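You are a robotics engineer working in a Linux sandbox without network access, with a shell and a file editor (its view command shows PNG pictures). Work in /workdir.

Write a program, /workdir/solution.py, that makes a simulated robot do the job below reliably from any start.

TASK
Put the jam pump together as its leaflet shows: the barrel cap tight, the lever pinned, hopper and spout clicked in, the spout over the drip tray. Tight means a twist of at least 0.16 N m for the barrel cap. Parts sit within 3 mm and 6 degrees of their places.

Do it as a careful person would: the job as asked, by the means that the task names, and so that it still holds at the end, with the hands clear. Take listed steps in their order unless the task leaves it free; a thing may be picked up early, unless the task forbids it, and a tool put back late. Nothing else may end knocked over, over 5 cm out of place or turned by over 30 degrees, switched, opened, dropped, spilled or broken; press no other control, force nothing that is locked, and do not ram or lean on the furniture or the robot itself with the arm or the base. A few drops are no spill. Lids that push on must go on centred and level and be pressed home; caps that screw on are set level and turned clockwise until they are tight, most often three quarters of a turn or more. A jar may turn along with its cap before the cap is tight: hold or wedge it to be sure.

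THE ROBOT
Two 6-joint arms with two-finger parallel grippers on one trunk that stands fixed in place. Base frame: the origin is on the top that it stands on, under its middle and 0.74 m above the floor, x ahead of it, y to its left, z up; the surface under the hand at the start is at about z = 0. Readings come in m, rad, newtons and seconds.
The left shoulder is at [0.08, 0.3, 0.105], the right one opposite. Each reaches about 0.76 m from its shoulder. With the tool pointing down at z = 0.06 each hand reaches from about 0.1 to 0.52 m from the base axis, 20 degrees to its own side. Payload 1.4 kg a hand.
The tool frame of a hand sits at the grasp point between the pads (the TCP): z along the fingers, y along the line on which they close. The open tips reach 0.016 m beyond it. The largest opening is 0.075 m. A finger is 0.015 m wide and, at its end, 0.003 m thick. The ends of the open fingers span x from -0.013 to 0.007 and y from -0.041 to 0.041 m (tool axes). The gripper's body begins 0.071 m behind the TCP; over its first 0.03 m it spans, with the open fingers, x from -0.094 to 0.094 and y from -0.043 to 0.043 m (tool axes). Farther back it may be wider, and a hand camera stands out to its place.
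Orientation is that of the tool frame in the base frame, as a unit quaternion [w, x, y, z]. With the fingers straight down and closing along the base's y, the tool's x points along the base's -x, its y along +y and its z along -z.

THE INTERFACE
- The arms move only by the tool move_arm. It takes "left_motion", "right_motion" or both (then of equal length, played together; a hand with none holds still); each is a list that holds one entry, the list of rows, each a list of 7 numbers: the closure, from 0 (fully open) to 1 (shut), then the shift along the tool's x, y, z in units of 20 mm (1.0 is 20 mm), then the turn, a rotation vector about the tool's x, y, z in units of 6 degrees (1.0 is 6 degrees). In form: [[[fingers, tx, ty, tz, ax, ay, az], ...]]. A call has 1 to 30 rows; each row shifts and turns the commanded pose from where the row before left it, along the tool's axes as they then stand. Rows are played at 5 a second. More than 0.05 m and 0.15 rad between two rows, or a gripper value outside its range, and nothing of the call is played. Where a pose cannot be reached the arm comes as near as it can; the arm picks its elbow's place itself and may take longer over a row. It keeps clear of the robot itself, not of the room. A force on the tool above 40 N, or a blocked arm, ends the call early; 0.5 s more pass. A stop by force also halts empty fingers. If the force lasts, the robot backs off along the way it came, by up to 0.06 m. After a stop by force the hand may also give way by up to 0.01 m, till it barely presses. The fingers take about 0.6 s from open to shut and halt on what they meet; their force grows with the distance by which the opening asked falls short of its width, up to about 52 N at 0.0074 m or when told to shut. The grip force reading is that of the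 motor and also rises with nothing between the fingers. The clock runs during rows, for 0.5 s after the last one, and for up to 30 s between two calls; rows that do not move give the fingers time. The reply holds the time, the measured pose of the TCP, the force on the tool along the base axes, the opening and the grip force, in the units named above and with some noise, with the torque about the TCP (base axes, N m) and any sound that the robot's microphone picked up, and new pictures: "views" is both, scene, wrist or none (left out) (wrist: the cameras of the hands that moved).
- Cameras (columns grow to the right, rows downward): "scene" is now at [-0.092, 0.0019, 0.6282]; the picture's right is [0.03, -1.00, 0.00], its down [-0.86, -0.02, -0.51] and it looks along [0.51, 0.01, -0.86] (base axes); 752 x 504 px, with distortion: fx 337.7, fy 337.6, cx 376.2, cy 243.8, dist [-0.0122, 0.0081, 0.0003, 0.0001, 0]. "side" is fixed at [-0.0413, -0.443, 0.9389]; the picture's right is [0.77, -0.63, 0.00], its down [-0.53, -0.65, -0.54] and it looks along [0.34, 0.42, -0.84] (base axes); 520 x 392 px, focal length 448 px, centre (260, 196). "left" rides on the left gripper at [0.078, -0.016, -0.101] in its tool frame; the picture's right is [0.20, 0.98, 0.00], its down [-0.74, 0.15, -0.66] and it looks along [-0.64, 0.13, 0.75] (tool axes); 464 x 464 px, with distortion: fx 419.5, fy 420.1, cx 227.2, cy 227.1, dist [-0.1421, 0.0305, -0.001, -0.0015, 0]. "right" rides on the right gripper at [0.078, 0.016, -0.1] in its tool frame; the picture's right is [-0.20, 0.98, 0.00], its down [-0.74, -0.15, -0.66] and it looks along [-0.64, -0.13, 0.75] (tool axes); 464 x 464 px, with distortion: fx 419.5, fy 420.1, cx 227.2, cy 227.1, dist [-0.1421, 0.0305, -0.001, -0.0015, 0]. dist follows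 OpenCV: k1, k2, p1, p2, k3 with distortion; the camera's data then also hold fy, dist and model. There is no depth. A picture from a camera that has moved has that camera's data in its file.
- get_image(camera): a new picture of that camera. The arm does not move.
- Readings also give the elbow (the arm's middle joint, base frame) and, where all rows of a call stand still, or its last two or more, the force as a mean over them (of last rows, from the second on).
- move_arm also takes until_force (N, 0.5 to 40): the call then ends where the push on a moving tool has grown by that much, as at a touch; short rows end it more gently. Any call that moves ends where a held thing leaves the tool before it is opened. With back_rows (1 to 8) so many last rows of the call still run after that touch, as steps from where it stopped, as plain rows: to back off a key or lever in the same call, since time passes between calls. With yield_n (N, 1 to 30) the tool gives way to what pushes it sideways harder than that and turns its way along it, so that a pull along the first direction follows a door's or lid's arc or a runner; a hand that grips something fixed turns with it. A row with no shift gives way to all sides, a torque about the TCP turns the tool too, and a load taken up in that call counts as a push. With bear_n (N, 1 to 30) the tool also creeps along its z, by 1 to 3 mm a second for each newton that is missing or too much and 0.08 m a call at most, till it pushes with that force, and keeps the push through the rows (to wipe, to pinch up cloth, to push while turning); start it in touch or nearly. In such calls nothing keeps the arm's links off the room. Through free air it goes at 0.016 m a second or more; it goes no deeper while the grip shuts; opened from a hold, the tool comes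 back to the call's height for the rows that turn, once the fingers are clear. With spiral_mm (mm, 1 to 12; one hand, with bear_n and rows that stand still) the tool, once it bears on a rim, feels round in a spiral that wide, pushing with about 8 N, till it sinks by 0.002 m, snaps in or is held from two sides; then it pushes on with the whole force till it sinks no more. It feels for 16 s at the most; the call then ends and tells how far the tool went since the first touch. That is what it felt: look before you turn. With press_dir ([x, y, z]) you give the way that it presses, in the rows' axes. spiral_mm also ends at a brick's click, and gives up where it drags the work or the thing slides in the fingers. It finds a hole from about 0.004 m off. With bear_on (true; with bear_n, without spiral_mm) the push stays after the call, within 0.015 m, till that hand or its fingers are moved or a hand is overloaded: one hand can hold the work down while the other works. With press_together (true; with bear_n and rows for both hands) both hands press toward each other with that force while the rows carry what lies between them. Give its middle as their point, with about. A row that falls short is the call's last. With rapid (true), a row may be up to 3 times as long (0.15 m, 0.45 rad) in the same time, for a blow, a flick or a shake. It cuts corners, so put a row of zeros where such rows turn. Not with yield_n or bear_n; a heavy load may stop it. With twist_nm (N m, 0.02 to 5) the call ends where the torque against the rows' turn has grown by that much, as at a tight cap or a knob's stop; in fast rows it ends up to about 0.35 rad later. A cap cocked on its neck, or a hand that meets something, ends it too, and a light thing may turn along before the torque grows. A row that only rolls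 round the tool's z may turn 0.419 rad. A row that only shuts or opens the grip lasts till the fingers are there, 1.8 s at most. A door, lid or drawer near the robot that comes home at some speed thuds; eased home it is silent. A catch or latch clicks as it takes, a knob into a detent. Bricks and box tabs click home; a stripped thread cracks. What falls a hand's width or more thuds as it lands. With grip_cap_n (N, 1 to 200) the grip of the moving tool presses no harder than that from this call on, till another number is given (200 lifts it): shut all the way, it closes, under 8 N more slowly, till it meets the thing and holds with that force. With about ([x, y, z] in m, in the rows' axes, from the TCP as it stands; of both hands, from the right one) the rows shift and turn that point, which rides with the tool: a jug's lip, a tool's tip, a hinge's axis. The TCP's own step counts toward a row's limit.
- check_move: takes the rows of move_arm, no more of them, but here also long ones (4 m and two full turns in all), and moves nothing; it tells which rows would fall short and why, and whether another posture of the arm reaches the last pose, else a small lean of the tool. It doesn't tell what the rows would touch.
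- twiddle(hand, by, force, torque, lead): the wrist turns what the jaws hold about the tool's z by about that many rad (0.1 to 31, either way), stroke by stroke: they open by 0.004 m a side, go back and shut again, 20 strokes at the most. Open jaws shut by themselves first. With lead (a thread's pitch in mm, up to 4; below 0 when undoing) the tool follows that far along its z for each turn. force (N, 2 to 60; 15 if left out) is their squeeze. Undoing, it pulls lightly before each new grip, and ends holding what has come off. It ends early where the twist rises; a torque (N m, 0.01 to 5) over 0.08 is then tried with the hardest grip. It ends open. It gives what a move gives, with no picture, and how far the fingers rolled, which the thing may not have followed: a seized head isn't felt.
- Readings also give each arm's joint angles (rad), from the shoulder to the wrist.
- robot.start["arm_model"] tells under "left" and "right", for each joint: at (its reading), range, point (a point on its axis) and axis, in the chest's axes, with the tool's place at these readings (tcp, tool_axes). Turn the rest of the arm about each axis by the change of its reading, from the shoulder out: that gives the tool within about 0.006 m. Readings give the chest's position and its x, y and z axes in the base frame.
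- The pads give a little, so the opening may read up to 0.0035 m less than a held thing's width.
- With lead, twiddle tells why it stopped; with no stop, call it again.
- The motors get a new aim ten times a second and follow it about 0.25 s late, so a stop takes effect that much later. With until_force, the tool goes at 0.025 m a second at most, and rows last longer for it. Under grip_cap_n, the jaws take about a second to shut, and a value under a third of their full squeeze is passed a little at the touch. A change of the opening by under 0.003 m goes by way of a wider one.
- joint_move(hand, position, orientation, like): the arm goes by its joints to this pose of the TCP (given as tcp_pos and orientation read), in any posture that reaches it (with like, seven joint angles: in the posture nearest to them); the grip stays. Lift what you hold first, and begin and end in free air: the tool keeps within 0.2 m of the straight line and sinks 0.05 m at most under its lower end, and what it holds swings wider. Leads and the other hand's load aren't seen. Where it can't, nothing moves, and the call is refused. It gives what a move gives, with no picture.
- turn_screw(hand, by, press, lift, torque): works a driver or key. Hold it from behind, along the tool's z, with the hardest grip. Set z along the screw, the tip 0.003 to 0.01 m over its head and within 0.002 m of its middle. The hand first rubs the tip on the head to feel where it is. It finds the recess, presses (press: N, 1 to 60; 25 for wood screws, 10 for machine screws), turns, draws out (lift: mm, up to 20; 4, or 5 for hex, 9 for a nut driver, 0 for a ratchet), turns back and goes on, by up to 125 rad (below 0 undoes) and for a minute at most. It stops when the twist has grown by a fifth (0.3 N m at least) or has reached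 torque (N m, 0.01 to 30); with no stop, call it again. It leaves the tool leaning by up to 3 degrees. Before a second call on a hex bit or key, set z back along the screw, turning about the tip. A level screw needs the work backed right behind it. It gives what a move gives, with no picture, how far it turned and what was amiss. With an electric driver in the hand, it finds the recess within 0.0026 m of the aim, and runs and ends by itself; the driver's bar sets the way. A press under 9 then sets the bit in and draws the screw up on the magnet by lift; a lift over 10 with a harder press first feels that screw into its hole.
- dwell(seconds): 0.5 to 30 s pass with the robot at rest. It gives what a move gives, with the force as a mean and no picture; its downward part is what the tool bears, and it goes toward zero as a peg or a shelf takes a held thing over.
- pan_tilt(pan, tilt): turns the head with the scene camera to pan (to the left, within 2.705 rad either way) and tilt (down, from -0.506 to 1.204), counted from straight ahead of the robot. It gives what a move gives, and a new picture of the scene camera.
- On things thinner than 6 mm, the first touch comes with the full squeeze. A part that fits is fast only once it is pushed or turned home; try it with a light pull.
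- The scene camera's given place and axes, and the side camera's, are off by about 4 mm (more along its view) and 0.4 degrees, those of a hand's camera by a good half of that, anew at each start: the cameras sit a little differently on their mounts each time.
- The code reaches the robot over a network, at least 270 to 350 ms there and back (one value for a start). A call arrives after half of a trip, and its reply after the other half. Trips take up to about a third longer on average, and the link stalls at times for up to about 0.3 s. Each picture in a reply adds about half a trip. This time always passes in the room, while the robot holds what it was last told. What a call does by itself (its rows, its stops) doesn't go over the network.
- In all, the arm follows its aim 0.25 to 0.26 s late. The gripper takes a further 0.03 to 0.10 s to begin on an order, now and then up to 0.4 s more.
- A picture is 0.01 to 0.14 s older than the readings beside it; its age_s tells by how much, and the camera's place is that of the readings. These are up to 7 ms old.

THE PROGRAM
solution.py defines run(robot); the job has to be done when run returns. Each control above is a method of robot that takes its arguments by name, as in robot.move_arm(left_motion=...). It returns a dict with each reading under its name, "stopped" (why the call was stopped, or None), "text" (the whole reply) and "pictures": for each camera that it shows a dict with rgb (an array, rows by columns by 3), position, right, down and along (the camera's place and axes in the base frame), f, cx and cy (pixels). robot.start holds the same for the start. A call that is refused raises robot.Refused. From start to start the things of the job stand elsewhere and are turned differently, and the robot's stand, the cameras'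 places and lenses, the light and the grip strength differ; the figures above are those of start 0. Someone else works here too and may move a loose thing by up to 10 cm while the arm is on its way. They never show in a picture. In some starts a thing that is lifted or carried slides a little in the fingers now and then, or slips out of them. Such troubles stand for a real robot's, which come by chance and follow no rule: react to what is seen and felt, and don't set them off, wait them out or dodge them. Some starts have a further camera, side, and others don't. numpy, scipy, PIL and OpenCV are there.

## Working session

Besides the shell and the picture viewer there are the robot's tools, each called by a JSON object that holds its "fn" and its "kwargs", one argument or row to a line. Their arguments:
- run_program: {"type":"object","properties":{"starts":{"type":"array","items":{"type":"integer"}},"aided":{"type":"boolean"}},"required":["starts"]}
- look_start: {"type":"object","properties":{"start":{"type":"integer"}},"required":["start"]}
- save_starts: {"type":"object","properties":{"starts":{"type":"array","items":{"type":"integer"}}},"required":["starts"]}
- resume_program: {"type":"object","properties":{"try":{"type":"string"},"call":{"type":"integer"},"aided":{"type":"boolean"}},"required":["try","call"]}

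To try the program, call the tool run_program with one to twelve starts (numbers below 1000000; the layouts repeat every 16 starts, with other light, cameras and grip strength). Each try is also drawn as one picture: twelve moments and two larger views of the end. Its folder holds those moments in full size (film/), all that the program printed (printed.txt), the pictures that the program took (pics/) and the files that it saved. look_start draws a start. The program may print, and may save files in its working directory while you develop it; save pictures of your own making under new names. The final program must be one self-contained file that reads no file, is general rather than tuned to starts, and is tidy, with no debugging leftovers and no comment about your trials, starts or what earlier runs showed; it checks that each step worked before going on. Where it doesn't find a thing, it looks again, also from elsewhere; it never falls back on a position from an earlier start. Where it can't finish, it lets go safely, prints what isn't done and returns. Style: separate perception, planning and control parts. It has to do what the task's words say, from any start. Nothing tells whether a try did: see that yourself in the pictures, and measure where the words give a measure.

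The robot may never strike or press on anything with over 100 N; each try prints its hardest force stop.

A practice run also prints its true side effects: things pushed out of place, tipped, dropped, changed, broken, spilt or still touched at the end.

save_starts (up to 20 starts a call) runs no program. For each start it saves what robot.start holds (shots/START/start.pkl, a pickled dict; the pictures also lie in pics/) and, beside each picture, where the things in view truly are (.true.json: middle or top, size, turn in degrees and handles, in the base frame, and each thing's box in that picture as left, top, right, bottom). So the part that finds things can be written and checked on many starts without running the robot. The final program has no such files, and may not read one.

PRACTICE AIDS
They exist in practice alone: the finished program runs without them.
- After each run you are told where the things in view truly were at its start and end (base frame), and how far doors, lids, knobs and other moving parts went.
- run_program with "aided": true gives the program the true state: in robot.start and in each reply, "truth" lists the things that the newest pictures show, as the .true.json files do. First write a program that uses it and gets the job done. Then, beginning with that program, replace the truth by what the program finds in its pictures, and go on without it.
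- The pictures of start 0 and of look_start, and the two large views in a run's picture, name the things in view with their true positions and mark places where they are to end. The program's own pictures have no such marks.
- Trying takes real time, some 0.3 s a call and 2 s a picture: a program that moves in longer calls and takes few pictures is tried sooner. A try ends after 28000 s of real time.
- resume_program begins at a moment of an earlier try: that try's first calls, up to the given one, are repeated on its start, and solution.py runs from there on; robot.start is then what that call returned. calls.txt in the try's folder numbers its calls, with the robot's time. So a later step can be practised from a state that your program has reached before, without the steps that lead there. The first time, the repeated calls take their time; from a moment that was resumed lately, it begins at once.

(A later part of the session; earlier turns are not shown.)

```bash
cd /workdir && cat src/40_room.py src/50_arms.py
```

```text
# ======================================================================================
# Planning, part 1: clearances and paths
# ======================================================================================

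FAR = 0.095
TRAVEL_CLEARANCE = np.array([0.022, 0.028, 0.02])  # fingers and load, rest of the arm, the robot itself
PARKED = np.array([0.0, -0.5, 1.3, 1.05, 0.0, 0.0])


def surroundings_shape():
    """What bounds the bench, in the leaflet's frame: the wall behind it and the next bench's board."""
    s = Shape()
    s.box(186, 400, -1500, 1500, 0, 1500)
    add_board(s, 400, 1400)
    return s


def side_wall_shape():
    """The limit of the bench to the right of the pump."""
    s = Shape()
    s.box(-1000, 1000, -900, -585, 0, 1500)
    return s


SURROUNDINGS, SIDE_WALL = surroundings_shape(), side_wall_shape()


def upper_arm_shape(frames):
    s = Shape()
    shoulder, elbow, wrist, hand = (frames[k, :3, 3] / MM for k in (1, 2, 3, 5))
    for a, b, radius in ((shoulder * (1, 1, 0), shoulder + 50 * EZ, 60), (shoulder, elbow, 55), (elbow, wrist, 75),
                         (wrist, hand, 90)):
        s.cylinder(a - 25 * unit(b - a), b + 25 * unit(b - a), radius)
    return s


class Room:
    """A snapshot of everything that one arm has to keep clear of; in the doubts there may be a missing part."""

    def __init__(self, belief, hand, clutter, doubts, other_posture=None):
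        self.hand, self.model, self.doubts, self.bodies = hand, belief.arm(hand), doubts, {}
        other = belief.arm(OTHER[hand]).frames(belief.joints[OTHER[hand]] if other_posture is None else other_posture)
        self.add("other arm", upper_arm_shape(other), pose())
        self.add("other hand", gripper_shape(belief.openings[OTHER[hand]]), other[6])
        self.add("stand", STAND, pose())
        for name in belief.things():
            if belief.parents[name] != hand:
                self.add(name, SHAPES[name], belief.where(name))
        if "leaflet" in self.bodies:
            self.add("surroundings", SURROUNDINGS, belief.where("leaflet"))
        if "base" in self.bodies:
            self.add("side wall", SIDE_WALL, pose(belief.where("base")[:3, 3]))
        for k, (shape, frame) in enumerate(clutter):
            self.add(k, shape, frame)

    def add(self, name, shape, frame):
        corners = apply(frame, list(itertools.product(*np.transpose(shape.bounds))))
        self.bodies[name] = shape, inv(frame), corners.min(0) - FAR, corners.max(0) + FAR

    def distance(self, points, skip=()):
        """How far points (..., 3) are from the nearest body, up to FAR."""
        flat = points.reshape(-1, 3)
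        out, (x, y, z) = np.full(len(flat), FAR), np.ascontiguousarray(flat.T)
        for name, (shape, back, low, high) in self.bodies.items():
            near = np.flatnonzero((z < high[2]) & (y > low[1]) & (y < high[1]) & (x > low[0]) & (x < high[0]))
            if len(near) and name not in skip:
                out[near] = np.minimum(out[near], shape.distance(apply(back, flat[near])))
        return out.reshape(points.shape[:-1])

    def own_clearance(self, q, opening):
        """The gap between the hand and the robot's own body, as the robot reckons it."""
        frames = link_frames(self.hand, q)
        centres = arm_spheres(self.hand, frames, opening)
        hand, lower = centres[:, OUTER_SPHERES], centres[:, FOREARM_END:]
        gaps = np.linalg.norm(hand[:, :, None] - lower[:, None], axis=-1) - SPHERE_RADII[FOREARM_END:]
        to_stand = STAND.distance(centres[:, FINGERS_END:FOREARM_END].reshape(-1, 3)).reshape(len(q), -1)
        swing = np.c_[np.cos(q[:, 0]), np.sin(SIDE[self.hand] * q[:, 0])]
        wrist_out = ((frames[:, 5, :2, 3] - arm_root(self.hand)[:2]) * swing).sum(1)
        return np.min([(gaps.min(2) - SPHERE_RADII[OUTER_SPHERES]).min(1), wrist_out - 0.025,
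                       (to_stand - SPHERE_RADII[FINGERS_END:FOREARM_END]).min(1)], 0)

    def clearances(self, q, opening, load=None, skip=(), low=False):
        """For each posture the gaps left to the fingers and their load, to the rest of the arm, and to the robot.

        load holds points in the tool frame. With low, the fingers may come down to the table and touch what is
        named in skip.
        """
        frames = self.model.frames(q)
        centres = arm_spheres(self.hand, frames, opening)
        tips, radii = centres[:, :FINGERS_END], SPHERE_RADII[:FINGERS_END]
        if load is not None:
            carried = load @ frames[:, 6, :3, :3].swapaxes(1, 2) + frames[:, 6, None, :3, 3]
            tips, radii = np.concatenate([tips, carried], 1), np.r_[radii, np.zeros(len(load))]
        fingers = np.minimum(self.distance(tips, skip), FAR if low else tips[..., 2])
        rest = centres[:, FINGERS_END:-3]
        rest = np.minimum(self.distance(rest, ("stand",)), rest[..., 2]) - SPHERE_RADII[FINGERS_END:-3]
        return np.c_[(fingers - radii).min(1), rest.min(1), self.own_clearance(q, opening)]

    def doubt_gaps(self, q, opening):
        """For each posture the gap left to each of the doubts."""
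        gaps = np.zeros((len(q), len(self.doubts)))
        for k, (shape, frame) in enumerate(self.doubts):
            centres = apply(inv(frame), arm_spheres(self.hand, self.model.frames(q), opening)[:, :FOREARM_END])
            distances = shape.distance(centres.reshape(-1, 3)).reshape(len(q), -1)
            gaps[:, k] = (distances - SPHERE_RADII[:FOREARM_END]).min(1)
        return gaps


def sweep(hand, a, b, step):
    """Postures from a to b, such that no part of the hand moves much more than step between two of them."""
    probes = arm_spheres(hand, link_frames(hand, np.linspace(a, b, 9)), 0.0)[:, OUTER_SPHERES]
    length = np.linalg.norm(np.diff(probes, axis=0), axis=-1).max() * 8
    return np.linspace(a, b, int(length / step) + 2)


class PathFinder:
    """Straight joint moves from one posture to another; the ends may be tighter than the way between them."""

    WEIGHTS = np.array([1.0, 1.0, 1.0, 0.6, 0.5, 0.3])

    def __init__(self, room, start, goal, opening, load):
        self.room, self.opening, self.load = room, opening, load
        self.ends = np.array([start, goal])
        self.end_places = self._places(self.ends)
        self.end_gaps = self._gaps(self.ends)
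        self.random, self.share = np.random.default_rng(0), 1.0

    def _places(self, q):
        return arm_spheres(self.room.hand, link_frames(self.room.hand, q), 0.0)[:, OUTER_SPHERES]

    def _gaps(self, q):
        return np.c_[self.room.clearances(q, self.opening, self.load), self.room.doubt_gaps(q, self.opening)]

    def _fine(self, q):
        away = np.linalg.norm(self._places(q)[:, None] - self.end_places, axis=-1).max(-1)
        usual = np.r_[TRAVEL_CLEARANCE * (self.share, self.share, 1), np.full(len(self.room.doubts), 0.02 * self.share)]
        needed = np.minimum((self.end_gaps - 3 * MM + 0.12 * self.share * away[..., None]).min(1), usual)
        return (self._gaps(q) >= needed).all(1)

    def _free(self, a, b):
        q = sweep(self.room.hand, a, b, 0.015)
        return self._fine(q[::4]).all() and self._fine(q).all()

    def _length(self, a, b):
        return np.linalg.norm((a - b) * self.WEIGHTS, axis=-1)

    def _waypoints(self, scatter):
        """Free postures round the way, with the arm more or less drawn up."""
        share, raised = self.random.uniform(0, 1, (2, 120, 1))
        share = np.clip(2 * share - 0.5, 0, 1)
        q = self.ends[0] + share * (self.ends[1] - self.ends[0])
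        q[:, 1:4] += raised ** 2 * (PARKED[1:4] - q[:, 1:4])
        q += self.random.normal(size=q.shape) * scatter * self.random.uniform(0, 1, (len(q), 1)) / self.WEIGHTS ** 0.5
        q = q[joint_margin(q) > 0.08]
        return q[self._fine(q)] if len(q) else q

    def _joined(self, tree, node):
        """A free way to the node from the tree's root, or from one of its two nearest ends; it joins the tree."""
        nearest = sorted(tree[1:], key=lambda way: self._length(way[-1], node))[:2]
        way = next((way + [node] for way in tree[:1] + nearest if self._free(way[-1], node)), None)
        tree += [way] if way else []
        return way

    def _shortened(self, way):
        """The waypoints after the first, without those that can be left out."""
        if len(way) == 1:
            return []
        k = next((k for k in range(len(way) - 1, 1, -1) if self._free(way[0], way[k])), 1)
        return [way[k]] + self._shortened(way[k:])

    def find(self):
        """The waypoints after the start, or None. Ways grow from both ends till they meet, at last with less room."""
        if self._free(*self.ends):
            return [self.ends[1]]
        trees = [[[end]] for end in self.ends]
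        for scatter, self.share in ((0.15, 1), (0.4, 1), (0.8, 1), (0.2, 0.6), (0.5, 0.6), (0.9, 0.5)):
            for node in sorted(self._waypoints(scatter), key=lambda q: self._length(q, self.ends).sum()):
                out, back = (self._joined(tree, node) for tree in trees)
                if out and back:
                    return self._shortened(out + back[-2::-1])
        return None
# ======================================================================================
# Control, part 1: moving the soft arms
# ======================================================================================

ROW_SHIFT, ROW_TURN, MOST_ROWS = 0.02, 6 * DEG, 30
READING_ZERO = np.array([0, 0, 0, 0, math.pi / 2, 0])
PLAY = np.array([0.17, 0.25, 0.35, 0.2, 0.2, 0.18]) * DEG


class Trouble(Exception):
    """A move did not go as planned; the step is begun again from a fresh look."""


def joints_of(reply, hand):
    """The joint readings, made finer by the reading of the tool's pose."""
    q = np.delete(reply[hand + "_joint angles"], 2) - READING_ZERO
    frames = link_frames(hand, q)
    axes = Rotation.from_quat(np.roll(reply[hand + "_orientation"], -1)).as_matrix()
    miss = np.r_[reply[hand + "_tcp_pos"] - frames[6, :3, 3], rotvec(axes @ frames[6, :3, :3].T)]
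    jacobian = arm_jacobian(hand, frames, frames[6, :3, 3])
    weighted = jacobian.T * np.repeat([15.0, 1.4], 3) ** 2
    return q + np.linalg.solve(weighted @ jacobian + np.eye(6), weighted @ miss)


def eased(count):
    """Shares of a way that start and end gently."""
    share = np.arange(1, count + 1) / count
    return share - 0.7 * np.sin(2 * math.pi * share) / (2 * math.pi)


class Lag:
    """Learns by how much each joint stays behind its aim: a sag, and a play that depends on the direction."""

    def __init__(self):
        self.mean = np.c_[np.zeros(6), PLAY]
        self.covariance = np.array([np.diag([0.1 * DEG, 0.3 * play]) ** 2 for play in PLAY])

    def lead(self, direction):
        return self.mean[:, 0] + self.mean[:, 1] * direction

    def unload(self):
        self.mean[:, 0], self.covariance[:, 0, 1], self.covariance[:, 1, 0] = 0, 0, 0
        self.covariance[:, 0, 0] = (0.08 * DEG) ** 2

    def unsettle(self, amount):
        self.covariance[:, 0, 0] += amount ** 2

    def learn(self, direction, behind):
        for joint in np.flatnonzero(direction):
            row = np.array([1.0, direction[joint]])
            cross = self.covariance[joint] @ row
            gain = cross / (row @ cross + (0.06 * DEG) ** 2)
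            self.mean[joint] += gain * np.clip(behind[joint] - row @ self.mean[joint], -DEG, DEG)
            self.covariance[joint] -= np.outer(gain, cross)
        self.mean[:, 1] = np.clip(self.mean[:, 1], 0.2 * PLAY, 2.5 * PLAY)
        self.covariance += np.diag([0.03 * DEG, 0.01 * DEG]) ** 2


class Arm:
    """One arm: keeps track of the commanded pose and turns joint aims into rows."""

    def __init__(self, link, hand):
        self.link, self.belief, self.hand = link, link.belief, hand
        self.aim, self.closure, self.lag = self.q.copy(), 0.0, Lag()
        self.least_width = None     # while it holds something: the opening under which that is gone
        self.way_out = None         # while it is in a tight place: the shift that frees it

    @property
    def q(self):
        return self.belief.joints[self.hand]

    @property
    def model(self):
        return self.belief.arm(self.hand)

    @property
    def tool(self):
        return self.belief.where(self.hand)

    @property
    def width(self):
        return self.belief.openings[self.hand]

    @property
    def grips(self):
        return self.least_width is not None and self.width > self.least_width

    @property
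    def twist(self):
        """The torque with which the hand turns something clockwise, seen from above."""
        return self.link.reply[self.hand + "_ft_torque"][2]

    def _steps(self, aims):
        poses = forward(self.hand, np.array([self.aim, *aims]))
        return np.array([log6(inv(a) @ b) for a, b in zip(poses, poses[1:])])

    def play(self, aims, **options):
        """Plays one row for each aim; returns why it stopped early, or None."""
        for first in range(0, len(aims), MOST_ROWS):
            part = aims[first:first + MOST_ROWS]
            steps = self._steps(part) / np.repeat([ROW_SHIFT, ROW_TURN], 3)
            rows = [[self.closure, *map(float, step)] for step in steps]
            reply = self.link.call("move_arm", **{self.hand + "_motion": [rows]}, **options)
            stop = reply["stopped"] or ("out of reach" in reply["text"] and "out of reach")
            self.aim = (self.q if stop else part[-1]).copy()
            if self.least_width is not None and (not self.grips or "left the tool" in reply["text"]):
                self.least_width = None
                raise Trouble(f"the {self.belief.held(self.hand)} slipped out of the {self.hand} hand")
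            if stop:
                return stop
        return None

    def move(self, aims):
        """Plays the aims, with further rows where they lie too far apart."""
        steps, fine = self._steps(aims), []
        for a, b, step in zip([self.aim, *aims], aims, steps):
            count = 1 + int(max(np.linalg.norm(step[:3]) / 0.045, np.linalg.norm(step[3:]) / 0.135))
            fine += list(np.linspace(a, b, count + 1)[1:])
        stop = self.play(fine)
        if stop:
            raise Trouble(f"the {self.hand} arm was stopped: {stop}")

    def follow(self, waypoints):
        for goal in waypoints:
            steps = self._steps(np.linspace(self.aim, goal, 11)[1:])
            size = np.maximum(np.linalg.norm(steps[:, :3], axis=1) / 0.026, np.linalg.norm(steps[:, 3:], axis=1) / 0.08)
            start, end = self.aim, goal + self.lag.lead(0)
            self.move([start + share * (end - start) for share in eased(int(size.sum()) + 2)])
        self.lag.unsettle(0.08 * DEG)

    def anchor(self):
        """Names the aim outright, in free air; the sum of many rows drifts from it by millimetres."""
        tool = forward(self.hand, self.aim)
        with contextlib.suppress(Trouble):
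            self.link.call("joint_move", hand=self.hand, position=tool[:3, 3].tolist(),
                           orientation=np.roll(Rotation.from_matrix(tool[:3, :3]).as_quat(), 1).tolist(),
                           like=np.insert(self.aim + READING_ZERO, 2, 0).tolist())

    def _leads(self, goals):
        """Aims that take the joints through these readings in spite of their play, and each joint's last direction."""
        reached, lead, direction, aims = self.q, self.aim - self.q, np.zeros(6), []
        lead = np.clip(lead, self.lag.lead(-1), self.lag.lead(1))
        for goal in goals:
            moves = np.abs(goal - reached) > 0.045 * DEG
            direction = np.where(moves, np.sign(goal - reached), direction)
            reached, lead = np.where(moves, goal, reached), np.where(moves, self.lag.lead(direction), lead)
            aims.append(reached + lead)
        return aims, direction

    def _joints(self, tools, load=0.0):
        q = self.model.joints(np.array(tools), load)
        if joint_margin(q).min() < 0.01:
            raise Trouble(f"the {self.hand} arm does not reach")
        return q

    def glide(self, tool, step=0.008):
        """Moves the tool along a straight line to a true pose, in free air."""
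        distance, angle = gap(self.tool, tool)
        shares = eased(1 + int(max(distance / step, angle / 0.04)))
        aims, direction = self._leads(self._joints([blend(self.tool, tool, share) for share in shares]))
        before = self.q
        self.move(aims + aims[-1:])
        self.lag.learn(direction * (np.abs(self.q - before) < 6 * DEG), self.aim - self.q)

    def withdraw(self):
        """Leaves a tight place by the way out, tipping the tool outward where the arm would not reach otherwise."""
        if self.way_out is None:
            return
        tool, way, self.way_out = self.tool, self.way_out, None
        across = unit(np.cross(tool[:3, 3] - arm_root(self.hand), EZ))
        for share, angle in itertools.product((1, 0.7, 0.4), np.r_[0:50:5, -5:-25:-5] * DEG):
            end = pose(tool[:3, 3] + share * way, rot(across * angle) @ tool[:3, :3])
            q = self.model.joints(np.array([blend(tool, end, part) for part in np.linspace(0.1, 1, 10)]))
            if joint_margin(q).min() > 0.02:
                self.glide(end, 0.012)
                return

    def miss(self, tool, point, way):
        """How far a point of the tool frame is from where the pose puts it; along way that counts for little."""
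        off = apply(self.tool, point) - apply(tool, point)
        return np.linalg.norm(off - 0.7 * (off @ way) * way)

    def settle(self, tool, point=np.zeros(3), way=np.zeros(3), tolerance=0.5 * MM):
        for tries in range(5):
            if self.miss(tool, point, way) < tolerance * (1 + 0.2 * tries) and gap(self.tool, tool)[1] < 0.01:
                return
            self.glide(tool)

    def _load(self, q, point, force, torque=np.zeros(3)):
        """The joint torques that make the tool push at a point of its frame, and twist."""
        frames = self.model.frames(q)
        return arm_jacobian(self.hand, frames, apply(frames[6], point)).T @ np.r_[force, torque]

    def sweep(self, tools, point, force, **options):
        """Takes the tool through true poses, one a row, pushing all the while; returns why it stopped, or None."""
        goals = self._joints(tools)
        loads = np.array([self._load(q, point, force) for q in goals])
        aims, _ = self._leads(self._joints(tools, -loads))
        return self.play(list(aims + loads / STIFFNESS), **options)

    def bear(self, tool, point, force, torque=np.zeros(3)):
        """Aims at a pose while pushing with a force at a point of the tool frame; returns the pose that it gets to."""
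        load = self._load(self.q, point, force, torque)
        goal = self._joints([tool], -load)[0]
        direction = np.sign(goal - self.q) * (np.abs(goal - self.q) > 0.045 * DEG)
        aim = goal + self.lag.lead(direction) + load / STIFFNESS
        count = 1 + int(np.abs(aim - self.aim).max() / 0.03)
        self.move(list(np.linspace(self.aim, aim, count + 1)[1:]))
        return self.model.tool(self.q, -load)

    def relax(self):
        """Takes the strain out of the arm where it stands."""
        for _ in range(3):
            rest = self.q + self.lag.lead(0)
            if (np.abs(self.aim - rest) < 1.3 * PLAY).all():
                return
            self.move(list(np.linspace(self.aim, rest, 2 + int(np.abs(self.aim - rest).max() / 0.03))[1:]))

    def open(self, width):
        self.closure, self.least_width = float(np.clip(1 - width / FULL_OPENING, 0, 1)), None
        self.play([self.aim] * 2)
        self.lag.unload()

    def shut(self, force, width):
        """Closes the fingers; returns whether they hold something of about that width."""
        self.closure = 1.0
        self.play([self.aim] * 4, grip_cap_n=float(force))
        self.lag.unsettle(0.3 * DEG)
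        if max(width - 0.0045, 0.0008) < self.width < width + 0.003:
            self.least_width = 0.45 * self.width
        return self.grips

    def look(self):
        """A picture from the hand's camera, taken at rest, with the fingers masked."""
        self.play([self.aim], views="wrist")
        picture = Picture(self.link.reply["pictures"][self.hand], self.hand + " camera")
        picture.blocked = gripper_mask(picture, self.belief.local(picture.camera), self.width)
        return picture


class Link:
    """Passes calls on to the robot, hands the readings to the belief and listens for catches."""

    def __init__(self, robot, belief):
        self.robot, self.belief, self.catch = robot, belief, None
        self._take(robot.start)
        self.arms = {hand: Arm(self, hand) for hand in HANDS}

    def _take(self, reply):
        self.reply = reply
        for sound in re.findall(r"snap|click|pop", " ".join(re.findall(r"heard:.*", reply["text"]))):
            self.catch = "open" if sound == "pop" else "shut"
        for hand in HANDS:
            self.belief.read(hand, joints_of(reply, hand))
            self.belief.openings[hand] = reply[hand + "_width"]

    def call(self, control, **arguments):
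        try:
            self._take(getattr(self.robot, control)(**arguments))
        except self.robot.Refused as refusal:
            raise Trouble(f"the robot refused a call: {refusal}") from refusal
        return self.reply
```

```bash
cd /workdir && cat src/42_steps.py src/44_planner.py
```

```text
# ======================================================================================
# Planning, part 2: the leaflet's steps, and the grasps that serve for them
# ======================================================================================

DOWN = np.diag([-1.0, 1.0, -1.0])
PITCHES = np.arange(-20, 46, 5) * DEG
STANDOFF = 0.045


def turns_about(axis, point=(0, 0, 0), count=24):
    middle = pose(np.array(point) * MM)
    return np.array([middle @ turn(axis, 2 * math.pi * k / count) @ inv(middle) for k in range(count)])


ROUND, HALF_TURN, FIXED = turns_about(EZ), turns_about(EZ, count=2), turns_about(EZ, count=1)
ANY_WAY = np.array([spin @ pose(8 * MM * EZ) @ turn(EY, 20 * DEG - pitch) @ pose(-8 * MM * EZ)
                    for spin in ROUND for pitch in PITCHES])


def grasps(point, floor, azimuths=(0,), pitches=PITCHES, worth=(1.0, 1.0)):
    """Tool poses in a part's frame, with their worth for carrying and for fitting it.

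    The fingers point at point and end at the height floor.
    """
    out = []
    for azimuth, pitch in itertools.product(azimuths, pitches):
        axes = rot(EZ * azimuth * DEG) @ rot(-EY * pitch) @ DOWN
        height = floor + 16 * math.cos(pitch) + 7 * abs(math.sin(pitch))
        out.append((pose((point + axes[:, 2] * (height - point[2]) / axes[2, 2]) * MM, axes), worth))
    return out


def seat(place, height):
    return pose(np.array([*place, height]) * MM)


@dataclasses.dataclass
class Step:
    """How one part is held and where it goes; lengths in m, forces in N."""
    name: str
    goal: np.ndarray           # its pose in the base's frame
    entry: float               # how far before the goal it is still free of the pump
    inside: float              # how far before the goal it has surely found its opening
    grasps: list
    width: float               # its width between the pads
    turns: np.ndarray          # the turns that leave it as it lies
    goal_turns: np.ndarray     # the turns that it may have at the goal
    squeeze: float = 20.0
    push: float = 4.0
    spare: float = 0.024       # how much wider than the part the fingers come down
    way: tuple = (0, 0, -1)    # the direction in which it goes in
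    tip: tuple = (0, 0, 0)     # the point of it that meets the pump
    hollow: float = 0.0        # how far the fingers follow it into an opening
    sinks: float = 0.0         # how far beyond the goal it ends, by its weight or on its thread
    sticks: float = 0.006      # how far short of home it may stay when it is let go
    play: float = 0.0          # how far it may end turned about its way, in degrees
    perches: tuple = ()        # poses, from its home, in which it may rest on a rim instead
    clicks: bool = False
    from_above: bool = False   # whether the fingers come straight down however it lies, not along its axis

    @property
    def loose(self):
        return self.width + (0.004 if self.hollow else 0.009)

    @property
    def wide(self):
        return min(self.width + self.spare, FULL_OPENING)

    @property
    def entered(self):
        """How far before the goal it may be let go."""
        return min(self.inside, 0.012)

    @property
    def home(self):
        return shifted(self.goal, self.sinks * np.array(self.way))

    def approach(self, lying):
        return EZ if self.from_above else lying[:3, 2]

    def misfit(self, placed):
        """How far a pose in the base's frame is short of the goal, beside the way to it, and turned from it."""
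        way, off = np.array(self.way), apply(placed, self.tip) - apply(self.goal, self.tip)
        if len(self.goal_turns) > 2:
            angle = math.acos(np.clip(way @ placed[:3, :3] @ way, -1, 1))
        else:
            angle = min(gap(self.goal @ spin, placed)[1] for spin in self.goal_turns)
        return -off @ way, np.linalg.norm(off - (off @ way) * way), angle

    def is_home(self, placed, slack):
        short, beside, angle = self.misfit(placed)
        middle = np.mean(SHAPES[self.name].bounds, 0)
        swung = abs(apply(inv(self.goal) @ placed, middle)[1]) if self.name == "lever" else 0.0
        return max(math.hypot(short + self.sinks, beside) / 0.003, swung / 0.002, angle / (5 * DEG)) < slack

    def seatings(self):
        """Poses at home and on the way there that the part may have been left in, and the covariance round each."""
        way, tip = np.array(self.way, float), pose(self.tip)
        spins = [tip @ turn(way, angle * DEG) @ inv(tip) for angle in {-self.play, 0, self.play}]
        places = [shifted(self.home @ spin, -short * MM * way) for short in range(0, round(self.sticks / MM) + 1, 3)
                  for spin in spins] + [self.home @ perch for perch in self.perches]
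        covariance = spread(0.6 + bool(self.sticks) * np.abs(way), 1.2 + 0.5 * self.play * np.abs(way))
        return np.array(places), adjoint(tip) @ covariance @ adjoint(tip).T

    def has_entered(self, belief):
        """Whether the part is so far in that it may be let go."""
        short, beside, angle = self.misfit(inv(belief.where("base")) @ belief.where(self.name))
        return -self.sinks - 0.01 < short < self.entered and beside < 0.005 and angle < 20 * DEG


TRAY_GRASPS = grasps((0, 47.6, 11), 5, (0, 180), worth=(1.0, 0.4)) + grasps((25.6, 0, 11), 5, (90, -90))
TRAY_PERCHES = [pose(np.array([3.5 * x, 2.7 * y, 3.0]) * MM, rot(np.array([3.6 * y, -6.9 * x, 0]) * DEG))
                for x, y in ((1, 0), (-1, 0), (0, 1), (0, -1))]
LEVER_GRASPS = [grasp for x, worth in ((-55, 1.0), (-85, 0.7), (-30, 0.7), (-118, 0.45))
                for grasp in grasps((x, 0, 10), 3, (0, 180), worth=(worth, worth))]
PIN_GRASPS = grasps((0, -13, 9.5), 2.5, (90,)) + grasps((0, -13, 9.5), 2.5, (-90,), worth=(1.0, 0.7))
LEVER_SHORT = 0.004            # the lever comes down this far before the fork's rear stop
STEPS = [
    Step("tray", seat(TRAY_BAY, 11), 0.012, 0.003, TRAY_GRASPS, 0.0012, HALF_TURN, HALF_TURN, spare=0.016,
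         perches=TRAY_PERCHES),
    Step("ball", seat(NECK, 84), 0.016, 0.0, grasps((0, 0, 8), 2.2, pitches=[20 * DEG]), 0.016, ANY_WAY, ANY_WAY,
         squeeze=10, push=0, hollow=0.009, sinks=0.024, from_above=True),
    Step("cage", seat(NECK, 78), 0.019, 0.009, grasps((0, 0, 24), 16), 0.0118, ROUND, ROUND, hollow=0.005, sticks=0),
    Step("piston", seat(BARREL, 60), 0.057, 0.046, grasps((0, 0, 70), 59), 0.0099, ROUND, ROUND, squeeze=30, push=8,
         sticks=0),
    Step("cap", seat(BARREL, 105), 0.028, 0.0035, grasps((0, 0, 10), 3, pitches=PITCHES[7:13]), 0.0494, ROUND, ROUND,
         squeeze=16, sinks=0.006),
    Step("lever", seat(HINGE, 140), 0.030, 0.015, LEVER_GRASPS, 0.0117, FIXED, FIXED, squeeze=45,
         tip=(-0.01, 0, 0), sticks=0, play=3),
    Step("pin", seat((HINGE[0], -65.8), HINGE_HEIGHT - 9.5), 0.038, 0.028, PIN_GRASPS, 0.0205,
         FIXED, turns_about(EY, (0, 0, 9.5), 36), squeeze=35, push=16, way=(0, 1, 0), tip=(0, 0.03, 0.0095),
         sticks=0.021, play=20),
    Step("spout", seat(SOCKET, 62), 0.0175, 0.0063, grasps((0, 0, 30), 19, (0, 15, -15, 180, 165, -165)), 0.0218,
         FIXED, FIXED, squeeze=50, push=15, play=8, clicks=True),
    Step("hopper", seat(NECK, 78), 0.020, 0.009, grasps((0, 45, 96), 86, (0, 180)), 0.0042, ROUND, ROUND,
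         squeeze=52, push=15, spare=0.014, clicks=True),
    Step("lid", seat(NECK, 175), 0.0115, 0.003, grasps((0, 0, 28), 17), 0.0214, ROUND, ROUND, squeeze=30, push=10),
]
STEP = {step.name: step for step in STEPS}
SPOUT_RESTS = [STEP["spout"].goal @ turn(EZ, angle * DEG)
               for angle in (-30, 30, -50, 50, -70, 70, -90, -105, 140, 160, 180)]

# Where a part can be pinched however it lies: the point, the part's axis there, whether the pads close along that
# axis rather than across it, and the width.
PINCHES = {"tray": [((0, y, 12), EX, True, 0.0518) for y in (-30, 0, 30)],
           "cage": [((0, 0, 2), EZ, False, 0.0348), ((0, 0, 22), EZ, False, 0.0118)],
           "piston": [((0, 0, 8), EZ, False, 0.0258)] + [((0, 0, z), EZ, False, 0.0099) for z in (30, 68)],
           "cap": [((0, 0, 8), EZ, False, 0.0494)],
           "lever": [((x, 0, 9), EZ, True, 0.0177) for x in (-5, -25, -75)]
           + [((x, 0, 9), EX, False, 0.0176) for x in (-115, -140)] + [((-5, 0, 9), EY, True, 0.0117)],
           "pin": [((0, 24, 9.5), EY, False, 0.0078), ((0, -11, 9.5), EY, False, 0.0205)],
           "spout": [((0, 0, 4), EZ, False, 0.0141), ((-40, 0, 32), EX, False, 0.0069), ((0, 0, 24), EZ, False, 0.022)],
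           "hopper": [((0, 0, z), EZ, False, 0.0536) for z in (3, 8)]}


def pinch_steps(step, lying):
    """For each place at which the part can be pinched from above, the step with such grasps."""
    for point, axis, along, width in PINCHES.get(step.name, ()):
        point, axis = apply(lying, np.array(point) * MM) / MM, lying[:3, :3] @ axis
        heading = math.atan2(axis[1], axis[0]) / DEG
        azimuths = heading + np.arange(0, 360, 30 if abs(axis[2]) > 0.9 else 180) + 90 * along
        pinch = dataclasses.replace(step, width=width, spare=0.02, squeeze=35, hollow=0, turns=FIXED, from_above=True)
        fingers = arm_spheres("left", np.tile(np.eye(4), (7, 1, 1)), pinch.wide)[:FINGERS_END]
        tools = [inv(lying) @ tool for tool, _ in grasps(point, max(2.0, point[2] - 11), azimuths, PITCHES[::2])]
        gaps = [(SHAPES[step.name].distance(apply(tool, fingers)) - SPHERE_RADII[:FINGERS_END]).min() for tool in tools]
        pinch.grasps = [(tool, (1, 1)) for tool, room in zip(tools, gaps) if room > 0.004]
        if pinch.grasps and not (along and abs(axis[2]) > 0.4):
            yield pinch


# ======================================================================================
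# Planning, part 3: choosing hands, grasps, resting places and views
# ======================================================================================

def lines(tools, direction, distances):
    """Poses (tools, distances, 4, 4) that lie so far along a direction from each tool pose."""
    out = np.repeat(tools[:, None], len(distances), 1)
    out[..., :3, 3] += np.outer(distances, direction)
    return out


def leaned(tools, lean, opening):
    """The tool poses tipped sideways about the fingertips, and raised so that the lower tip is as high as before."""
    out = tools.copy()
    for tool, result in zip(tools, out) if lean else ():
        tips = pose(apply(tool, 0.011 * EZ))
        result[:] = tips @ turn(unit(np.cross(tool[:3, 1], EZ)), lean) @ inv(tips) @ tool
        result[2, 3] += max(0.0, opening / 2 * abs(math.sin(lean)) - MM)
    return out


def together(first, second):
    """The rating of two moves that both have to work."""
    worse = np.minimum(first, second)
    return worse + 0.08 * np.where(worse > 0, np.maximum(first, second), 0)


@dataclasses.dataclass
class Move:
    """One hand takes a part, unless it holds it already, and carries it to the pump or to a resting place."""
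    step: Step
    rating: float = -9.0
    hand: str = None
    turn: np.ndarray = None     # the turn of the part's frame in which the grasp is given
    grasp: np.ndarray = None
    opening: float = 0.0
    lean: float = 0.0
    rest: np.ndarray = None
    meeting: np.ndarray = None  # where the other hand holds the part out
    carries: bool = True

    def tool(self, lying):
        return leaned((lying @ self.turn @ self.grasp)[None], self.lean, self.opening)[0]


class GraspRater:
    """Rates ways of taking and placing a part with one hand; a rating above 0 is feasible, above 1 easy."""

    LEAST = np.array([0.0005, 0.006, 0.014])
    AMPLE = np.array([0.008, 0.026, 0.035])

    def __init__(self, room, step):
        self.room, self.step = room, step

    def rate(self, line, opening):
        q = self.room.model.joints(line)
        rating = np.full(len(line), -9.0)
        margin = (joint_margin(q).min(1) - 0.06) / 0.3
        tips = line[:, 0, 2, 3] + 0.016 * line[:, 0, 2, 2] - opening / 2 * np.abs(line[:, 0, 2, 1])
        able = (margin > 0) & (tips > 0)
        if able.any():
            gaps = self.room.clearances(q[able].reshape(-1, 6), opening, skip=(self.step.name,), low=True)
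            gaps = gaps.reshape(able.sum(), -1, 3).min(1)
            shares = np.minimum(np.c_[(gaps - self.LEAST) / (self.AMPLE - self.LEAST), margin[able]], 1)
            ease = shares.mean(1) - 0.15 * np.abs(q[able, 0, 4:]).sum(1) - 0.5 * np.abs(line[able, 0, 2, 2] + 0.92)
            rating[able] = shares.min(1) * (1 + 0.5 * np.maximum(ease, 0))
        return rating

    def widest(self, tool, away):
        """The widest opening with which the hand can let go at a pose and draw away."""
        line = lines(tool[None], away, (0, 0.3, 0.6))
        openings = () if self.step.hollow else np.linspace(self.step.wide, self.step.loose, 3, endpoint=False)
        return next((opening for opening in openings if self.rate(line, opening)[0] > 0.3), self.step.loose)

    def _best(self, frame, turns, grasp, purpose, rate):
        """For each of the part's grasps, or for the given one, its best rating over the part's turns, and that turn."""
        tools, worths = map(np.array, zip(*(self.step.grasps if grasp is None else [(grasp, (1, 1))])))
        ratings = rate((frame @ turns[None] @ tools[:, None]).reshape(-1, 4, 4)).reshape(len(tools), -1)
        return np.minimum(ratings.max(1), ratings.max(1) * worths[:, purpose]), turns[ratings.argmax(1)]

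    def picks(self, lying, opening, lean=0.0, grasp=None):
        return self._best(lying, self.step.turns, grasp, 0, lambda tools: self.rate(
            lines(leaned(tools, lean, opening), self.step.approach(lying), (0, 0.015, 0.03, STANDOFF)), opening))

    def places(self, base, grasp=None):
        step = self.step
        back = step.hollow + np.array([0, 0.3, 0.6, 1.0]) * (step.entry + 0.03)
        return self._best(base @ step.goal, step.goal_turns, grasp, 1, lambda tools: self.rate(
            lines(tools, -base[:3, :3] @ step.way, back), step.loose))


def hand_gaps(holder, holder_opening, tools, opening):
    """The room between a hand that holds a part and another at each of these poses, on their ways in and out."""
    def room(shape, shape_poses, spheres_opening, sphere_poses):
        centres = arm_spheres("left", np.tile(np.eye(4), (7, 1, 1)), spheres_opening)[:HAND_END]
        relative = np.linalg.inv(shape_poses) @ sphere_poses
        points = centres @ relative[..., :3, :3].swapaxes(-1, -2) + relative[..., None, :3, 3]
        gaps = shape.distance(points.reshape(-1, 3)).reshape(len(tools), -1, HAND_END) - SPHERE_RADII[:HAND_END]
        return (gaps - 0.008 * (np.arange(HAND_END) >= FINGERS_END)).min((1, 2))

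    takers = lines(tools, EZ, (0, 0.02, STANDOFF, 0))
    holders = np.array([holder, holder, holder, holder @ pose(-0.025 * EZ)])
    return np.minimum(room(gripper_shape(holder_opening), holders, opening, takers),
                      room(gripper_shape(opening), takers, holder_opening, holders))


class Planner:
    """Decides on the next move toward a step, from what is believed about the room."""

    def __init__(self, belief):
        self.belief, self.clutter, self.doubts, self.random = belief, [], [], np.random.default_rng(0)

    def room(self, hand, without=(), other_posture=None):
        room = Room(self.belief, hand, self.clutter, self.doubts, other_posture)
        for name in without:
            room.bodies.pop(name, None)
        return room

    @contextlib.contextmanager
    def wary_of(self, missing, upset):
        """Keeps the arms out of wherever the missing parts may be: on the table and, after a mishap, on the pump."""
        heights = {name: np.ptp(SHAPES[name].bounds, axis=0)[2] / MM for name in missing}
        if missing:
            self.doubts.append((Shape(), pose()))
            self.doubts[-1][0].box(-2000, 2000, -2000, 2000, -500, max(heights.values()))
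        for name in set(upset).intersection(missing):
            on_deck, base = Shape(), self.belief.where("base")
            on_deck.box(-98, 98, -98, 98, 0, DECK_HEIGHT + heights[name])
            self.doubts += [(on_deck, base), (SHAPES[name], base @ STEP[name].home)]
        try:
            yield
        finally:
            self.doubts = []

    def rater(self, hand, step, without=()):
        return GraspRater(self.room(hand, without, PARKED), step)

    def _places(self, step):
        return {hand: self.rater(hand, step, (step.name,)).places(self.belief.where("base"))[0] for hand in HANDS}

    def _takes(self, step, without=()):
        """Rows of each grasp's rating and turn, with hand, opening and lean; awkward ones only where needed."""
        holder, count = self.belief.parents[step.name], len(step.grasps)
        if holder in HANDS:
            return [(np.r_[np.full(count - 1, -9.0), 1.5], np.tile(np.eye(4), (count, 1, 1)), holder, 0.0, 0.0)]
        lying, out, narrow = self.belief.where(step.name), [], step.width + 0.014
        for opening, lean, worth in ((step.wide, 0, 1.0), (narrow, 0, 0.8), (narrow, 9, 0.7), (narrow, -9, 0.7)):
            if not out or max(row[0].max() for row in out) < worth:
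                for hand in HANDS:
                    ratings, turns = self.rater(hand, step, without).picks(lying, opening, lean * DEG)
                    out.append((np.minimum(ratings, worth * ratings), turns, hand, opening, lean * DEG))
        return sorted(out, key=lambda row: -row[0].max())

    @staticmethod
    def _choose(step, takes, onward, rest=None):
        """The best of the takes, given for each hand how well each grasp serves afterwards."""
        best = Move(step)
        for ratings, turns, hand, opening, lean in takes:
            ratings = together(ratings, onward[hand])
            k = ratings.argmax()
            if ratings[k] > best.rating:
                best = Move(step, ratings[k], hand, turns[k], step.grasps[k][0], opening, lean, rest)
        return best

    def _spots(self, step, hand, away_from=None, lies=np.eye(4), yaws=None):
        """Poses in which a part may lie on free spots of the table, the roomiest and handiest first."""
        room, cloud = self.room(hand, (step.name, "other arm", "other hand")), apply(lies, SHAPES[step.name].cloud)
        spots = np.array([(x, y, 0.012) for x in np.arange(0.13, 0.48, 0.02) for y in np.arange(-0.56, 0.57, 0.02)])
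        free = room.distance(spots) - min(0.04, np.ptp(cloud[:, :2], axis=0).min() / 2)
        reach = np.array([np.linalg.norm(spots - arm_root(h), axis=1) for h in (hand, OTHER[hand])])
        score = np.minimum(free, 0.06) - 0.3 * np.abs(reach[0] - 0.32) - 0.1 * np.abs(reach[1] - 0.32)
        if away_from is not None:
            score -= np.linalg.norm(spots - away_from, axis=1) < 0.2
        middle = pose(-(cloud.min(0) + cloud.max(0)) / 2 * (1, 1, 0))
        for _ in range(8):
            x, y, _ = spot = spots[score.argmax()]
            score[np.linalg.norm(spots - spot, axis=1) < 0.06] = -9
            for yaw in np.arange(1 if len(step.turns) > 2 else 12 // len(step.turns)) if yaws is None else yaws:
                frame = flat_pose(x, y, yaw * math.pi / 6) @ middle
                if room.distance(apply(frame, cloud)).min() > 0.022:
                    yield frame @ lies

    def resting_places(self, step, hand, away_from=None):
        """Where a part can wait for another grasp; the top-heavy spout rests in its socket."""
        if step.name == "spout":
            return self.belief.where("base") @ np.array(SPOUT_RESTS)
        return self._spots(step, hand, away_from)

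    def _by_way_of_rest(self, step, takes, away_from=None):
        """The best move to a resting place from which the part can go to the pump, if need be by a second one."""
        raters, best, rests = [self.rater(hand, step, (step.name,)) for hand in HANDS], Move(step), []
        places = np.array(list(self._places(step).values()))

        def option(rest, there, onward):
            move = self._choose(step, takes, dict(zip(HANDS, there)), rest)
            move.rating = float(together(move.rating, onward))
            return max(best, move, key=lambda choice: choice.rating)

        for rest in self.resting_places(step, takes[0][2], away_from):
            there = np.array([rater.picks(rest, step.wide)[0] for rater in raters])
            rests.append((rest, there, together(there, places).max()))
            best = option(*rests[-1])
            if best.rating > min(takes[0][0].max(), 1.2) + 0.1:
                break
        for rest, there, _ in rests if best.rating < 0.15 else ():
            best = option(rest, there, 0.5 * max(min(together(there, then).max(), onward) for _, then, onward in rests))
        return best

    def _onward(self, step, hand):
        """How well each grasp serves to bring the part to the pump, or else to a resting place."""
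        rater = self.rater(hand, step, (step.name,))
        resting = [rater.picks(rest, step.loose)[0] for rest in itertools.islice(self.resting_places(step, hand), 12)]
        return np.max([rater.places(self.belief.where("base"))[0], *0.3 * np.array(resting)], 0)

    def _handover(self, step, giver, hold, width, onward):
        """The best way for the other hand to take over a part that the giver holds with the grasp hold."""
        taker, giver_model = OTHER[giver], self.belief.arm(giver)
        takes = [(spin, grasp, rating) for spin in step.turns[::2] for (grasp, _), rating in zip(step.grasps, onward)]
        turns, grasps_, onward = map(np.array, zip(*takes))
        ratings = np.minimum(onward, (hand_gaps(hold, width + 0.012, turns @ grasps_, step.wide) - 0.002) / 0.012)
        kept = np.argsort(-ratings * self.random.uniform(0.7, 1, len(ratings)))[:30]
        middles = self.random.uniform((0.16, -0.16, 0.16), (0.42, 0.16, 0.36), (6000, 3))
        tools = np.tile(np.eye(4), (len(middles), 1, 1))
        tools[:, :3, :3], tools[:, :3, 3] = Rotation.random(len(middles), self.random).as_matrix(), middles
        q = giver_model.joints(tools)
        fine = (joint_margin(q) > 0.25) & (joint_margin(giver_model.joints(tools @ pose(-STANDOFF * EZ))) > 0.15)
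        fine[fine] = (self.room(giver, (step.name,), PARKED).clearances(q[fine], width) > (0.07, 0.04, 0.03)).all(1)
        meetings, q = tools[fine] @ inv(hold), q[fine]
        margins = joint_margin(self.belief.arm(taker).joints(meetings[:, None] @ (turns @ grasps_)[kept]))
        promise = np.minimum(margins / 0.4, ratings[kept]) + 0.2 * np.minimum(margins, 0.6) - meetings[:, None, 2, 3]
        best = Move(step)
        for m in np.argsort(-promise.max(1))[:25]:
            k = kept[promise[m].argmax()]
            rater = GraspRater(self.room(taker, (step.name, "other hand"), q[m]), step)
            line = lines((meetings[m] @ turns[k] @ grasps_[k])[None], meetings[m][:3, 2], (0, STANDOFF / 2, STANDOFF))
            rating = float(together(rater.rate(line, step.wide)[0], ratings[k])) - 0.3 * meetings[m][2, 3]
            if rating > best.rating:
                best = Move(step, rating, taker, turns[k], grasps_[k], step.wide, meeting=meetings[m], carries=False)
        return best

    def _pinch(self, step):
        """The best pinch of a part from which the other hand can take it over, or else it can be laid elsewhere."""
        options, best = [], Move(step)
        for pinch in pinch_steps(step, self.belief.where(step.name)):
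            for ratings, turns, hand, opening, lean in self._takes(pinch)[:3]:
                options += [Move(pinch, ratings[k], hand, turns[k], pinch.grasps[k][0], opening, lean, carries=False)
                            for k in np.argsort(-ratings)[:2] if ratings[k] > 0]
        onward = {hand: self._onward(step, OTHER[hand]) for hand in {move.hand for move in options}}
        for move in sorted(options, key=lambda option: -option.rating)[:14]:
            if move.rating > best.rating + 0.2:
                across = self._handover(step, move.hand, move.grasp, move.step.width, onward[move.hand])
                move.rating = max(min(move.rating, across.rating), 0.1 * move.rating)
                best = max(best, move, key=lambda choice: choice.rating)
        return best

    def _as_held(self, step):
        """The step with the present grasp as the last of its grasps, if a hand holds the part."""
        if self.belief.parents[step.name] not in HANDS:
            return step
        return dataclasses.replace(step, grasps=step.grasps + [(inv(self.belief.local(step.name)), (1, 1))])

    def _reach(self, step, without=()):
        """How well the part can be picked up: with its usual grasps if it stands, else in any way."""
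        lying = self.belief.where(step.name)
        pinches = pinch_steps(step, lying) if tilt_of(lying) > 25 * DEG else ()
        return max(self._takes(each, without)[0][0].max() for each in (step, *pinches))

    def _clearing(self, step):
        """A move that takes away a neighbour which keeps the fingers from the part, or None."""
        reach, here = self._reach(step), self.belief.where(step.name)[:3, 3]
        for other in self.belief.things() if reach < 0.25 else ():
            if other in STEP and other not in (step.name, "spout") and self.belief.parents[other] is None \
                    and np.linalg.norm(self.belief.where(other)[:3, 3] - here) < 0.2 \
                    and self._reach(step, (other,)) > max(reach, 0) + 0.25:
                aside = self.put_aside(STEP[other], here)
                if aside.rating > 0.2:
                    return aside
        return None

    def put_aside(self, step, away_from=None):
        step = self._as_held(step)
        return self._by_way_of_rest(step, self._takes(step), away_from)

    def hand_over(self, step):
        giver = self.belief.parents[step.name]
        return self._handover(step, giver, inv(self.belief.local(step.name)), self.belief.openings[giver],
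                              self._onward(step, OTHER[giver]))

    def set_down(self, step):
        """A move that lays the held part on the table in whichever way its grasp allows."""
        hand, hold, best = self.belief.parents[step.name], inv(self.belief.local(step.name)), Move(step)
        held = dataclasses.replace(step, width=self.belief.openings[hand], hollow=0, turns=FIXED, from_above=True)
        rater = self.rater(hand, held, (step.name,))
        lies = min([pose(), *TOPPLED[step.name]], key=lambda frame: (frame @ hold)[2, 2] + abs((frame @ hold)[2, 1]))
        for rest in self._spots(step, hand, None, lies, self.random.permutation(12)):
            rating = rater.picks(rest, held.wide, grasp=hold)[0][0]
            if rating > best.rating:
                best = Move(held, rating, hand, rest=rest, carries=False)
            if rating > 0.9:
                break
        return best

    def next_move(self, step):
        """The part goes straight to the pump if it can, else by way of a rest, or what blocks it is moved."""
        is_loose = self.belief.parents[step.name] is None
        clearing = is_loose and self._clearing(step)
        if clearing:
            return clearing
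        held = self._as_held(step)
        takes = self._takes(held)
        best = self._choose(held, takes, self._places(held))
        if best.rating < 0.45 and takes[0][0].max() > 0:
            resting = self._by_way_of_rest(held, takes)
            best = resting if resting.rating > best.rating + 0.25 or best.rating <= 0 else best
        if best.rating < 0.1 and is_loose:
            best = max(best, self._pinch(step), key=lambda choice: choice.rating)
        return best

    def views(self, hand, target, nearest, farthest, lowest=0.3):
        """Free postures in which the hand's camera looks at a point from such a distance and at least so steeply."""
        room, cameras = self.room(hand, other_posture=PARKED), []
        heading = math.atan2(*(target - arm_root(hand))[1::-1])
        for distance, elevation, side, roll, nod in self.random.uniform(
                (nearest, lowest, -1.8, -1.2, 0.0), (farthest, 1.5, 1.8, 1.2, 0.25), (1500, 5)):
            axes = rot(EZ * (heading + side)) @ rot(EY * (elevation + math.pi / 2))
            cameras.append(pose(target - distance * axes[:, 2], axes @ rot(EZ * (math.pi / 2 + roll)) @ rot(-EX * nod)))
        q = room.model.joints(np.array(cameras) @ inv(self.belief.local(hand + " camera")))
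        q = q[joint_margin(q) > 0.12]
        if not len(q):
            return q
        clear = (room.clearances(q, FULL_OPENING) > (0.035, 0.04, 0.022)).all(1)
        return q[clear & (room.doubt_gaps(q, FULL_OPENING) > 0.035).all(1)]
```

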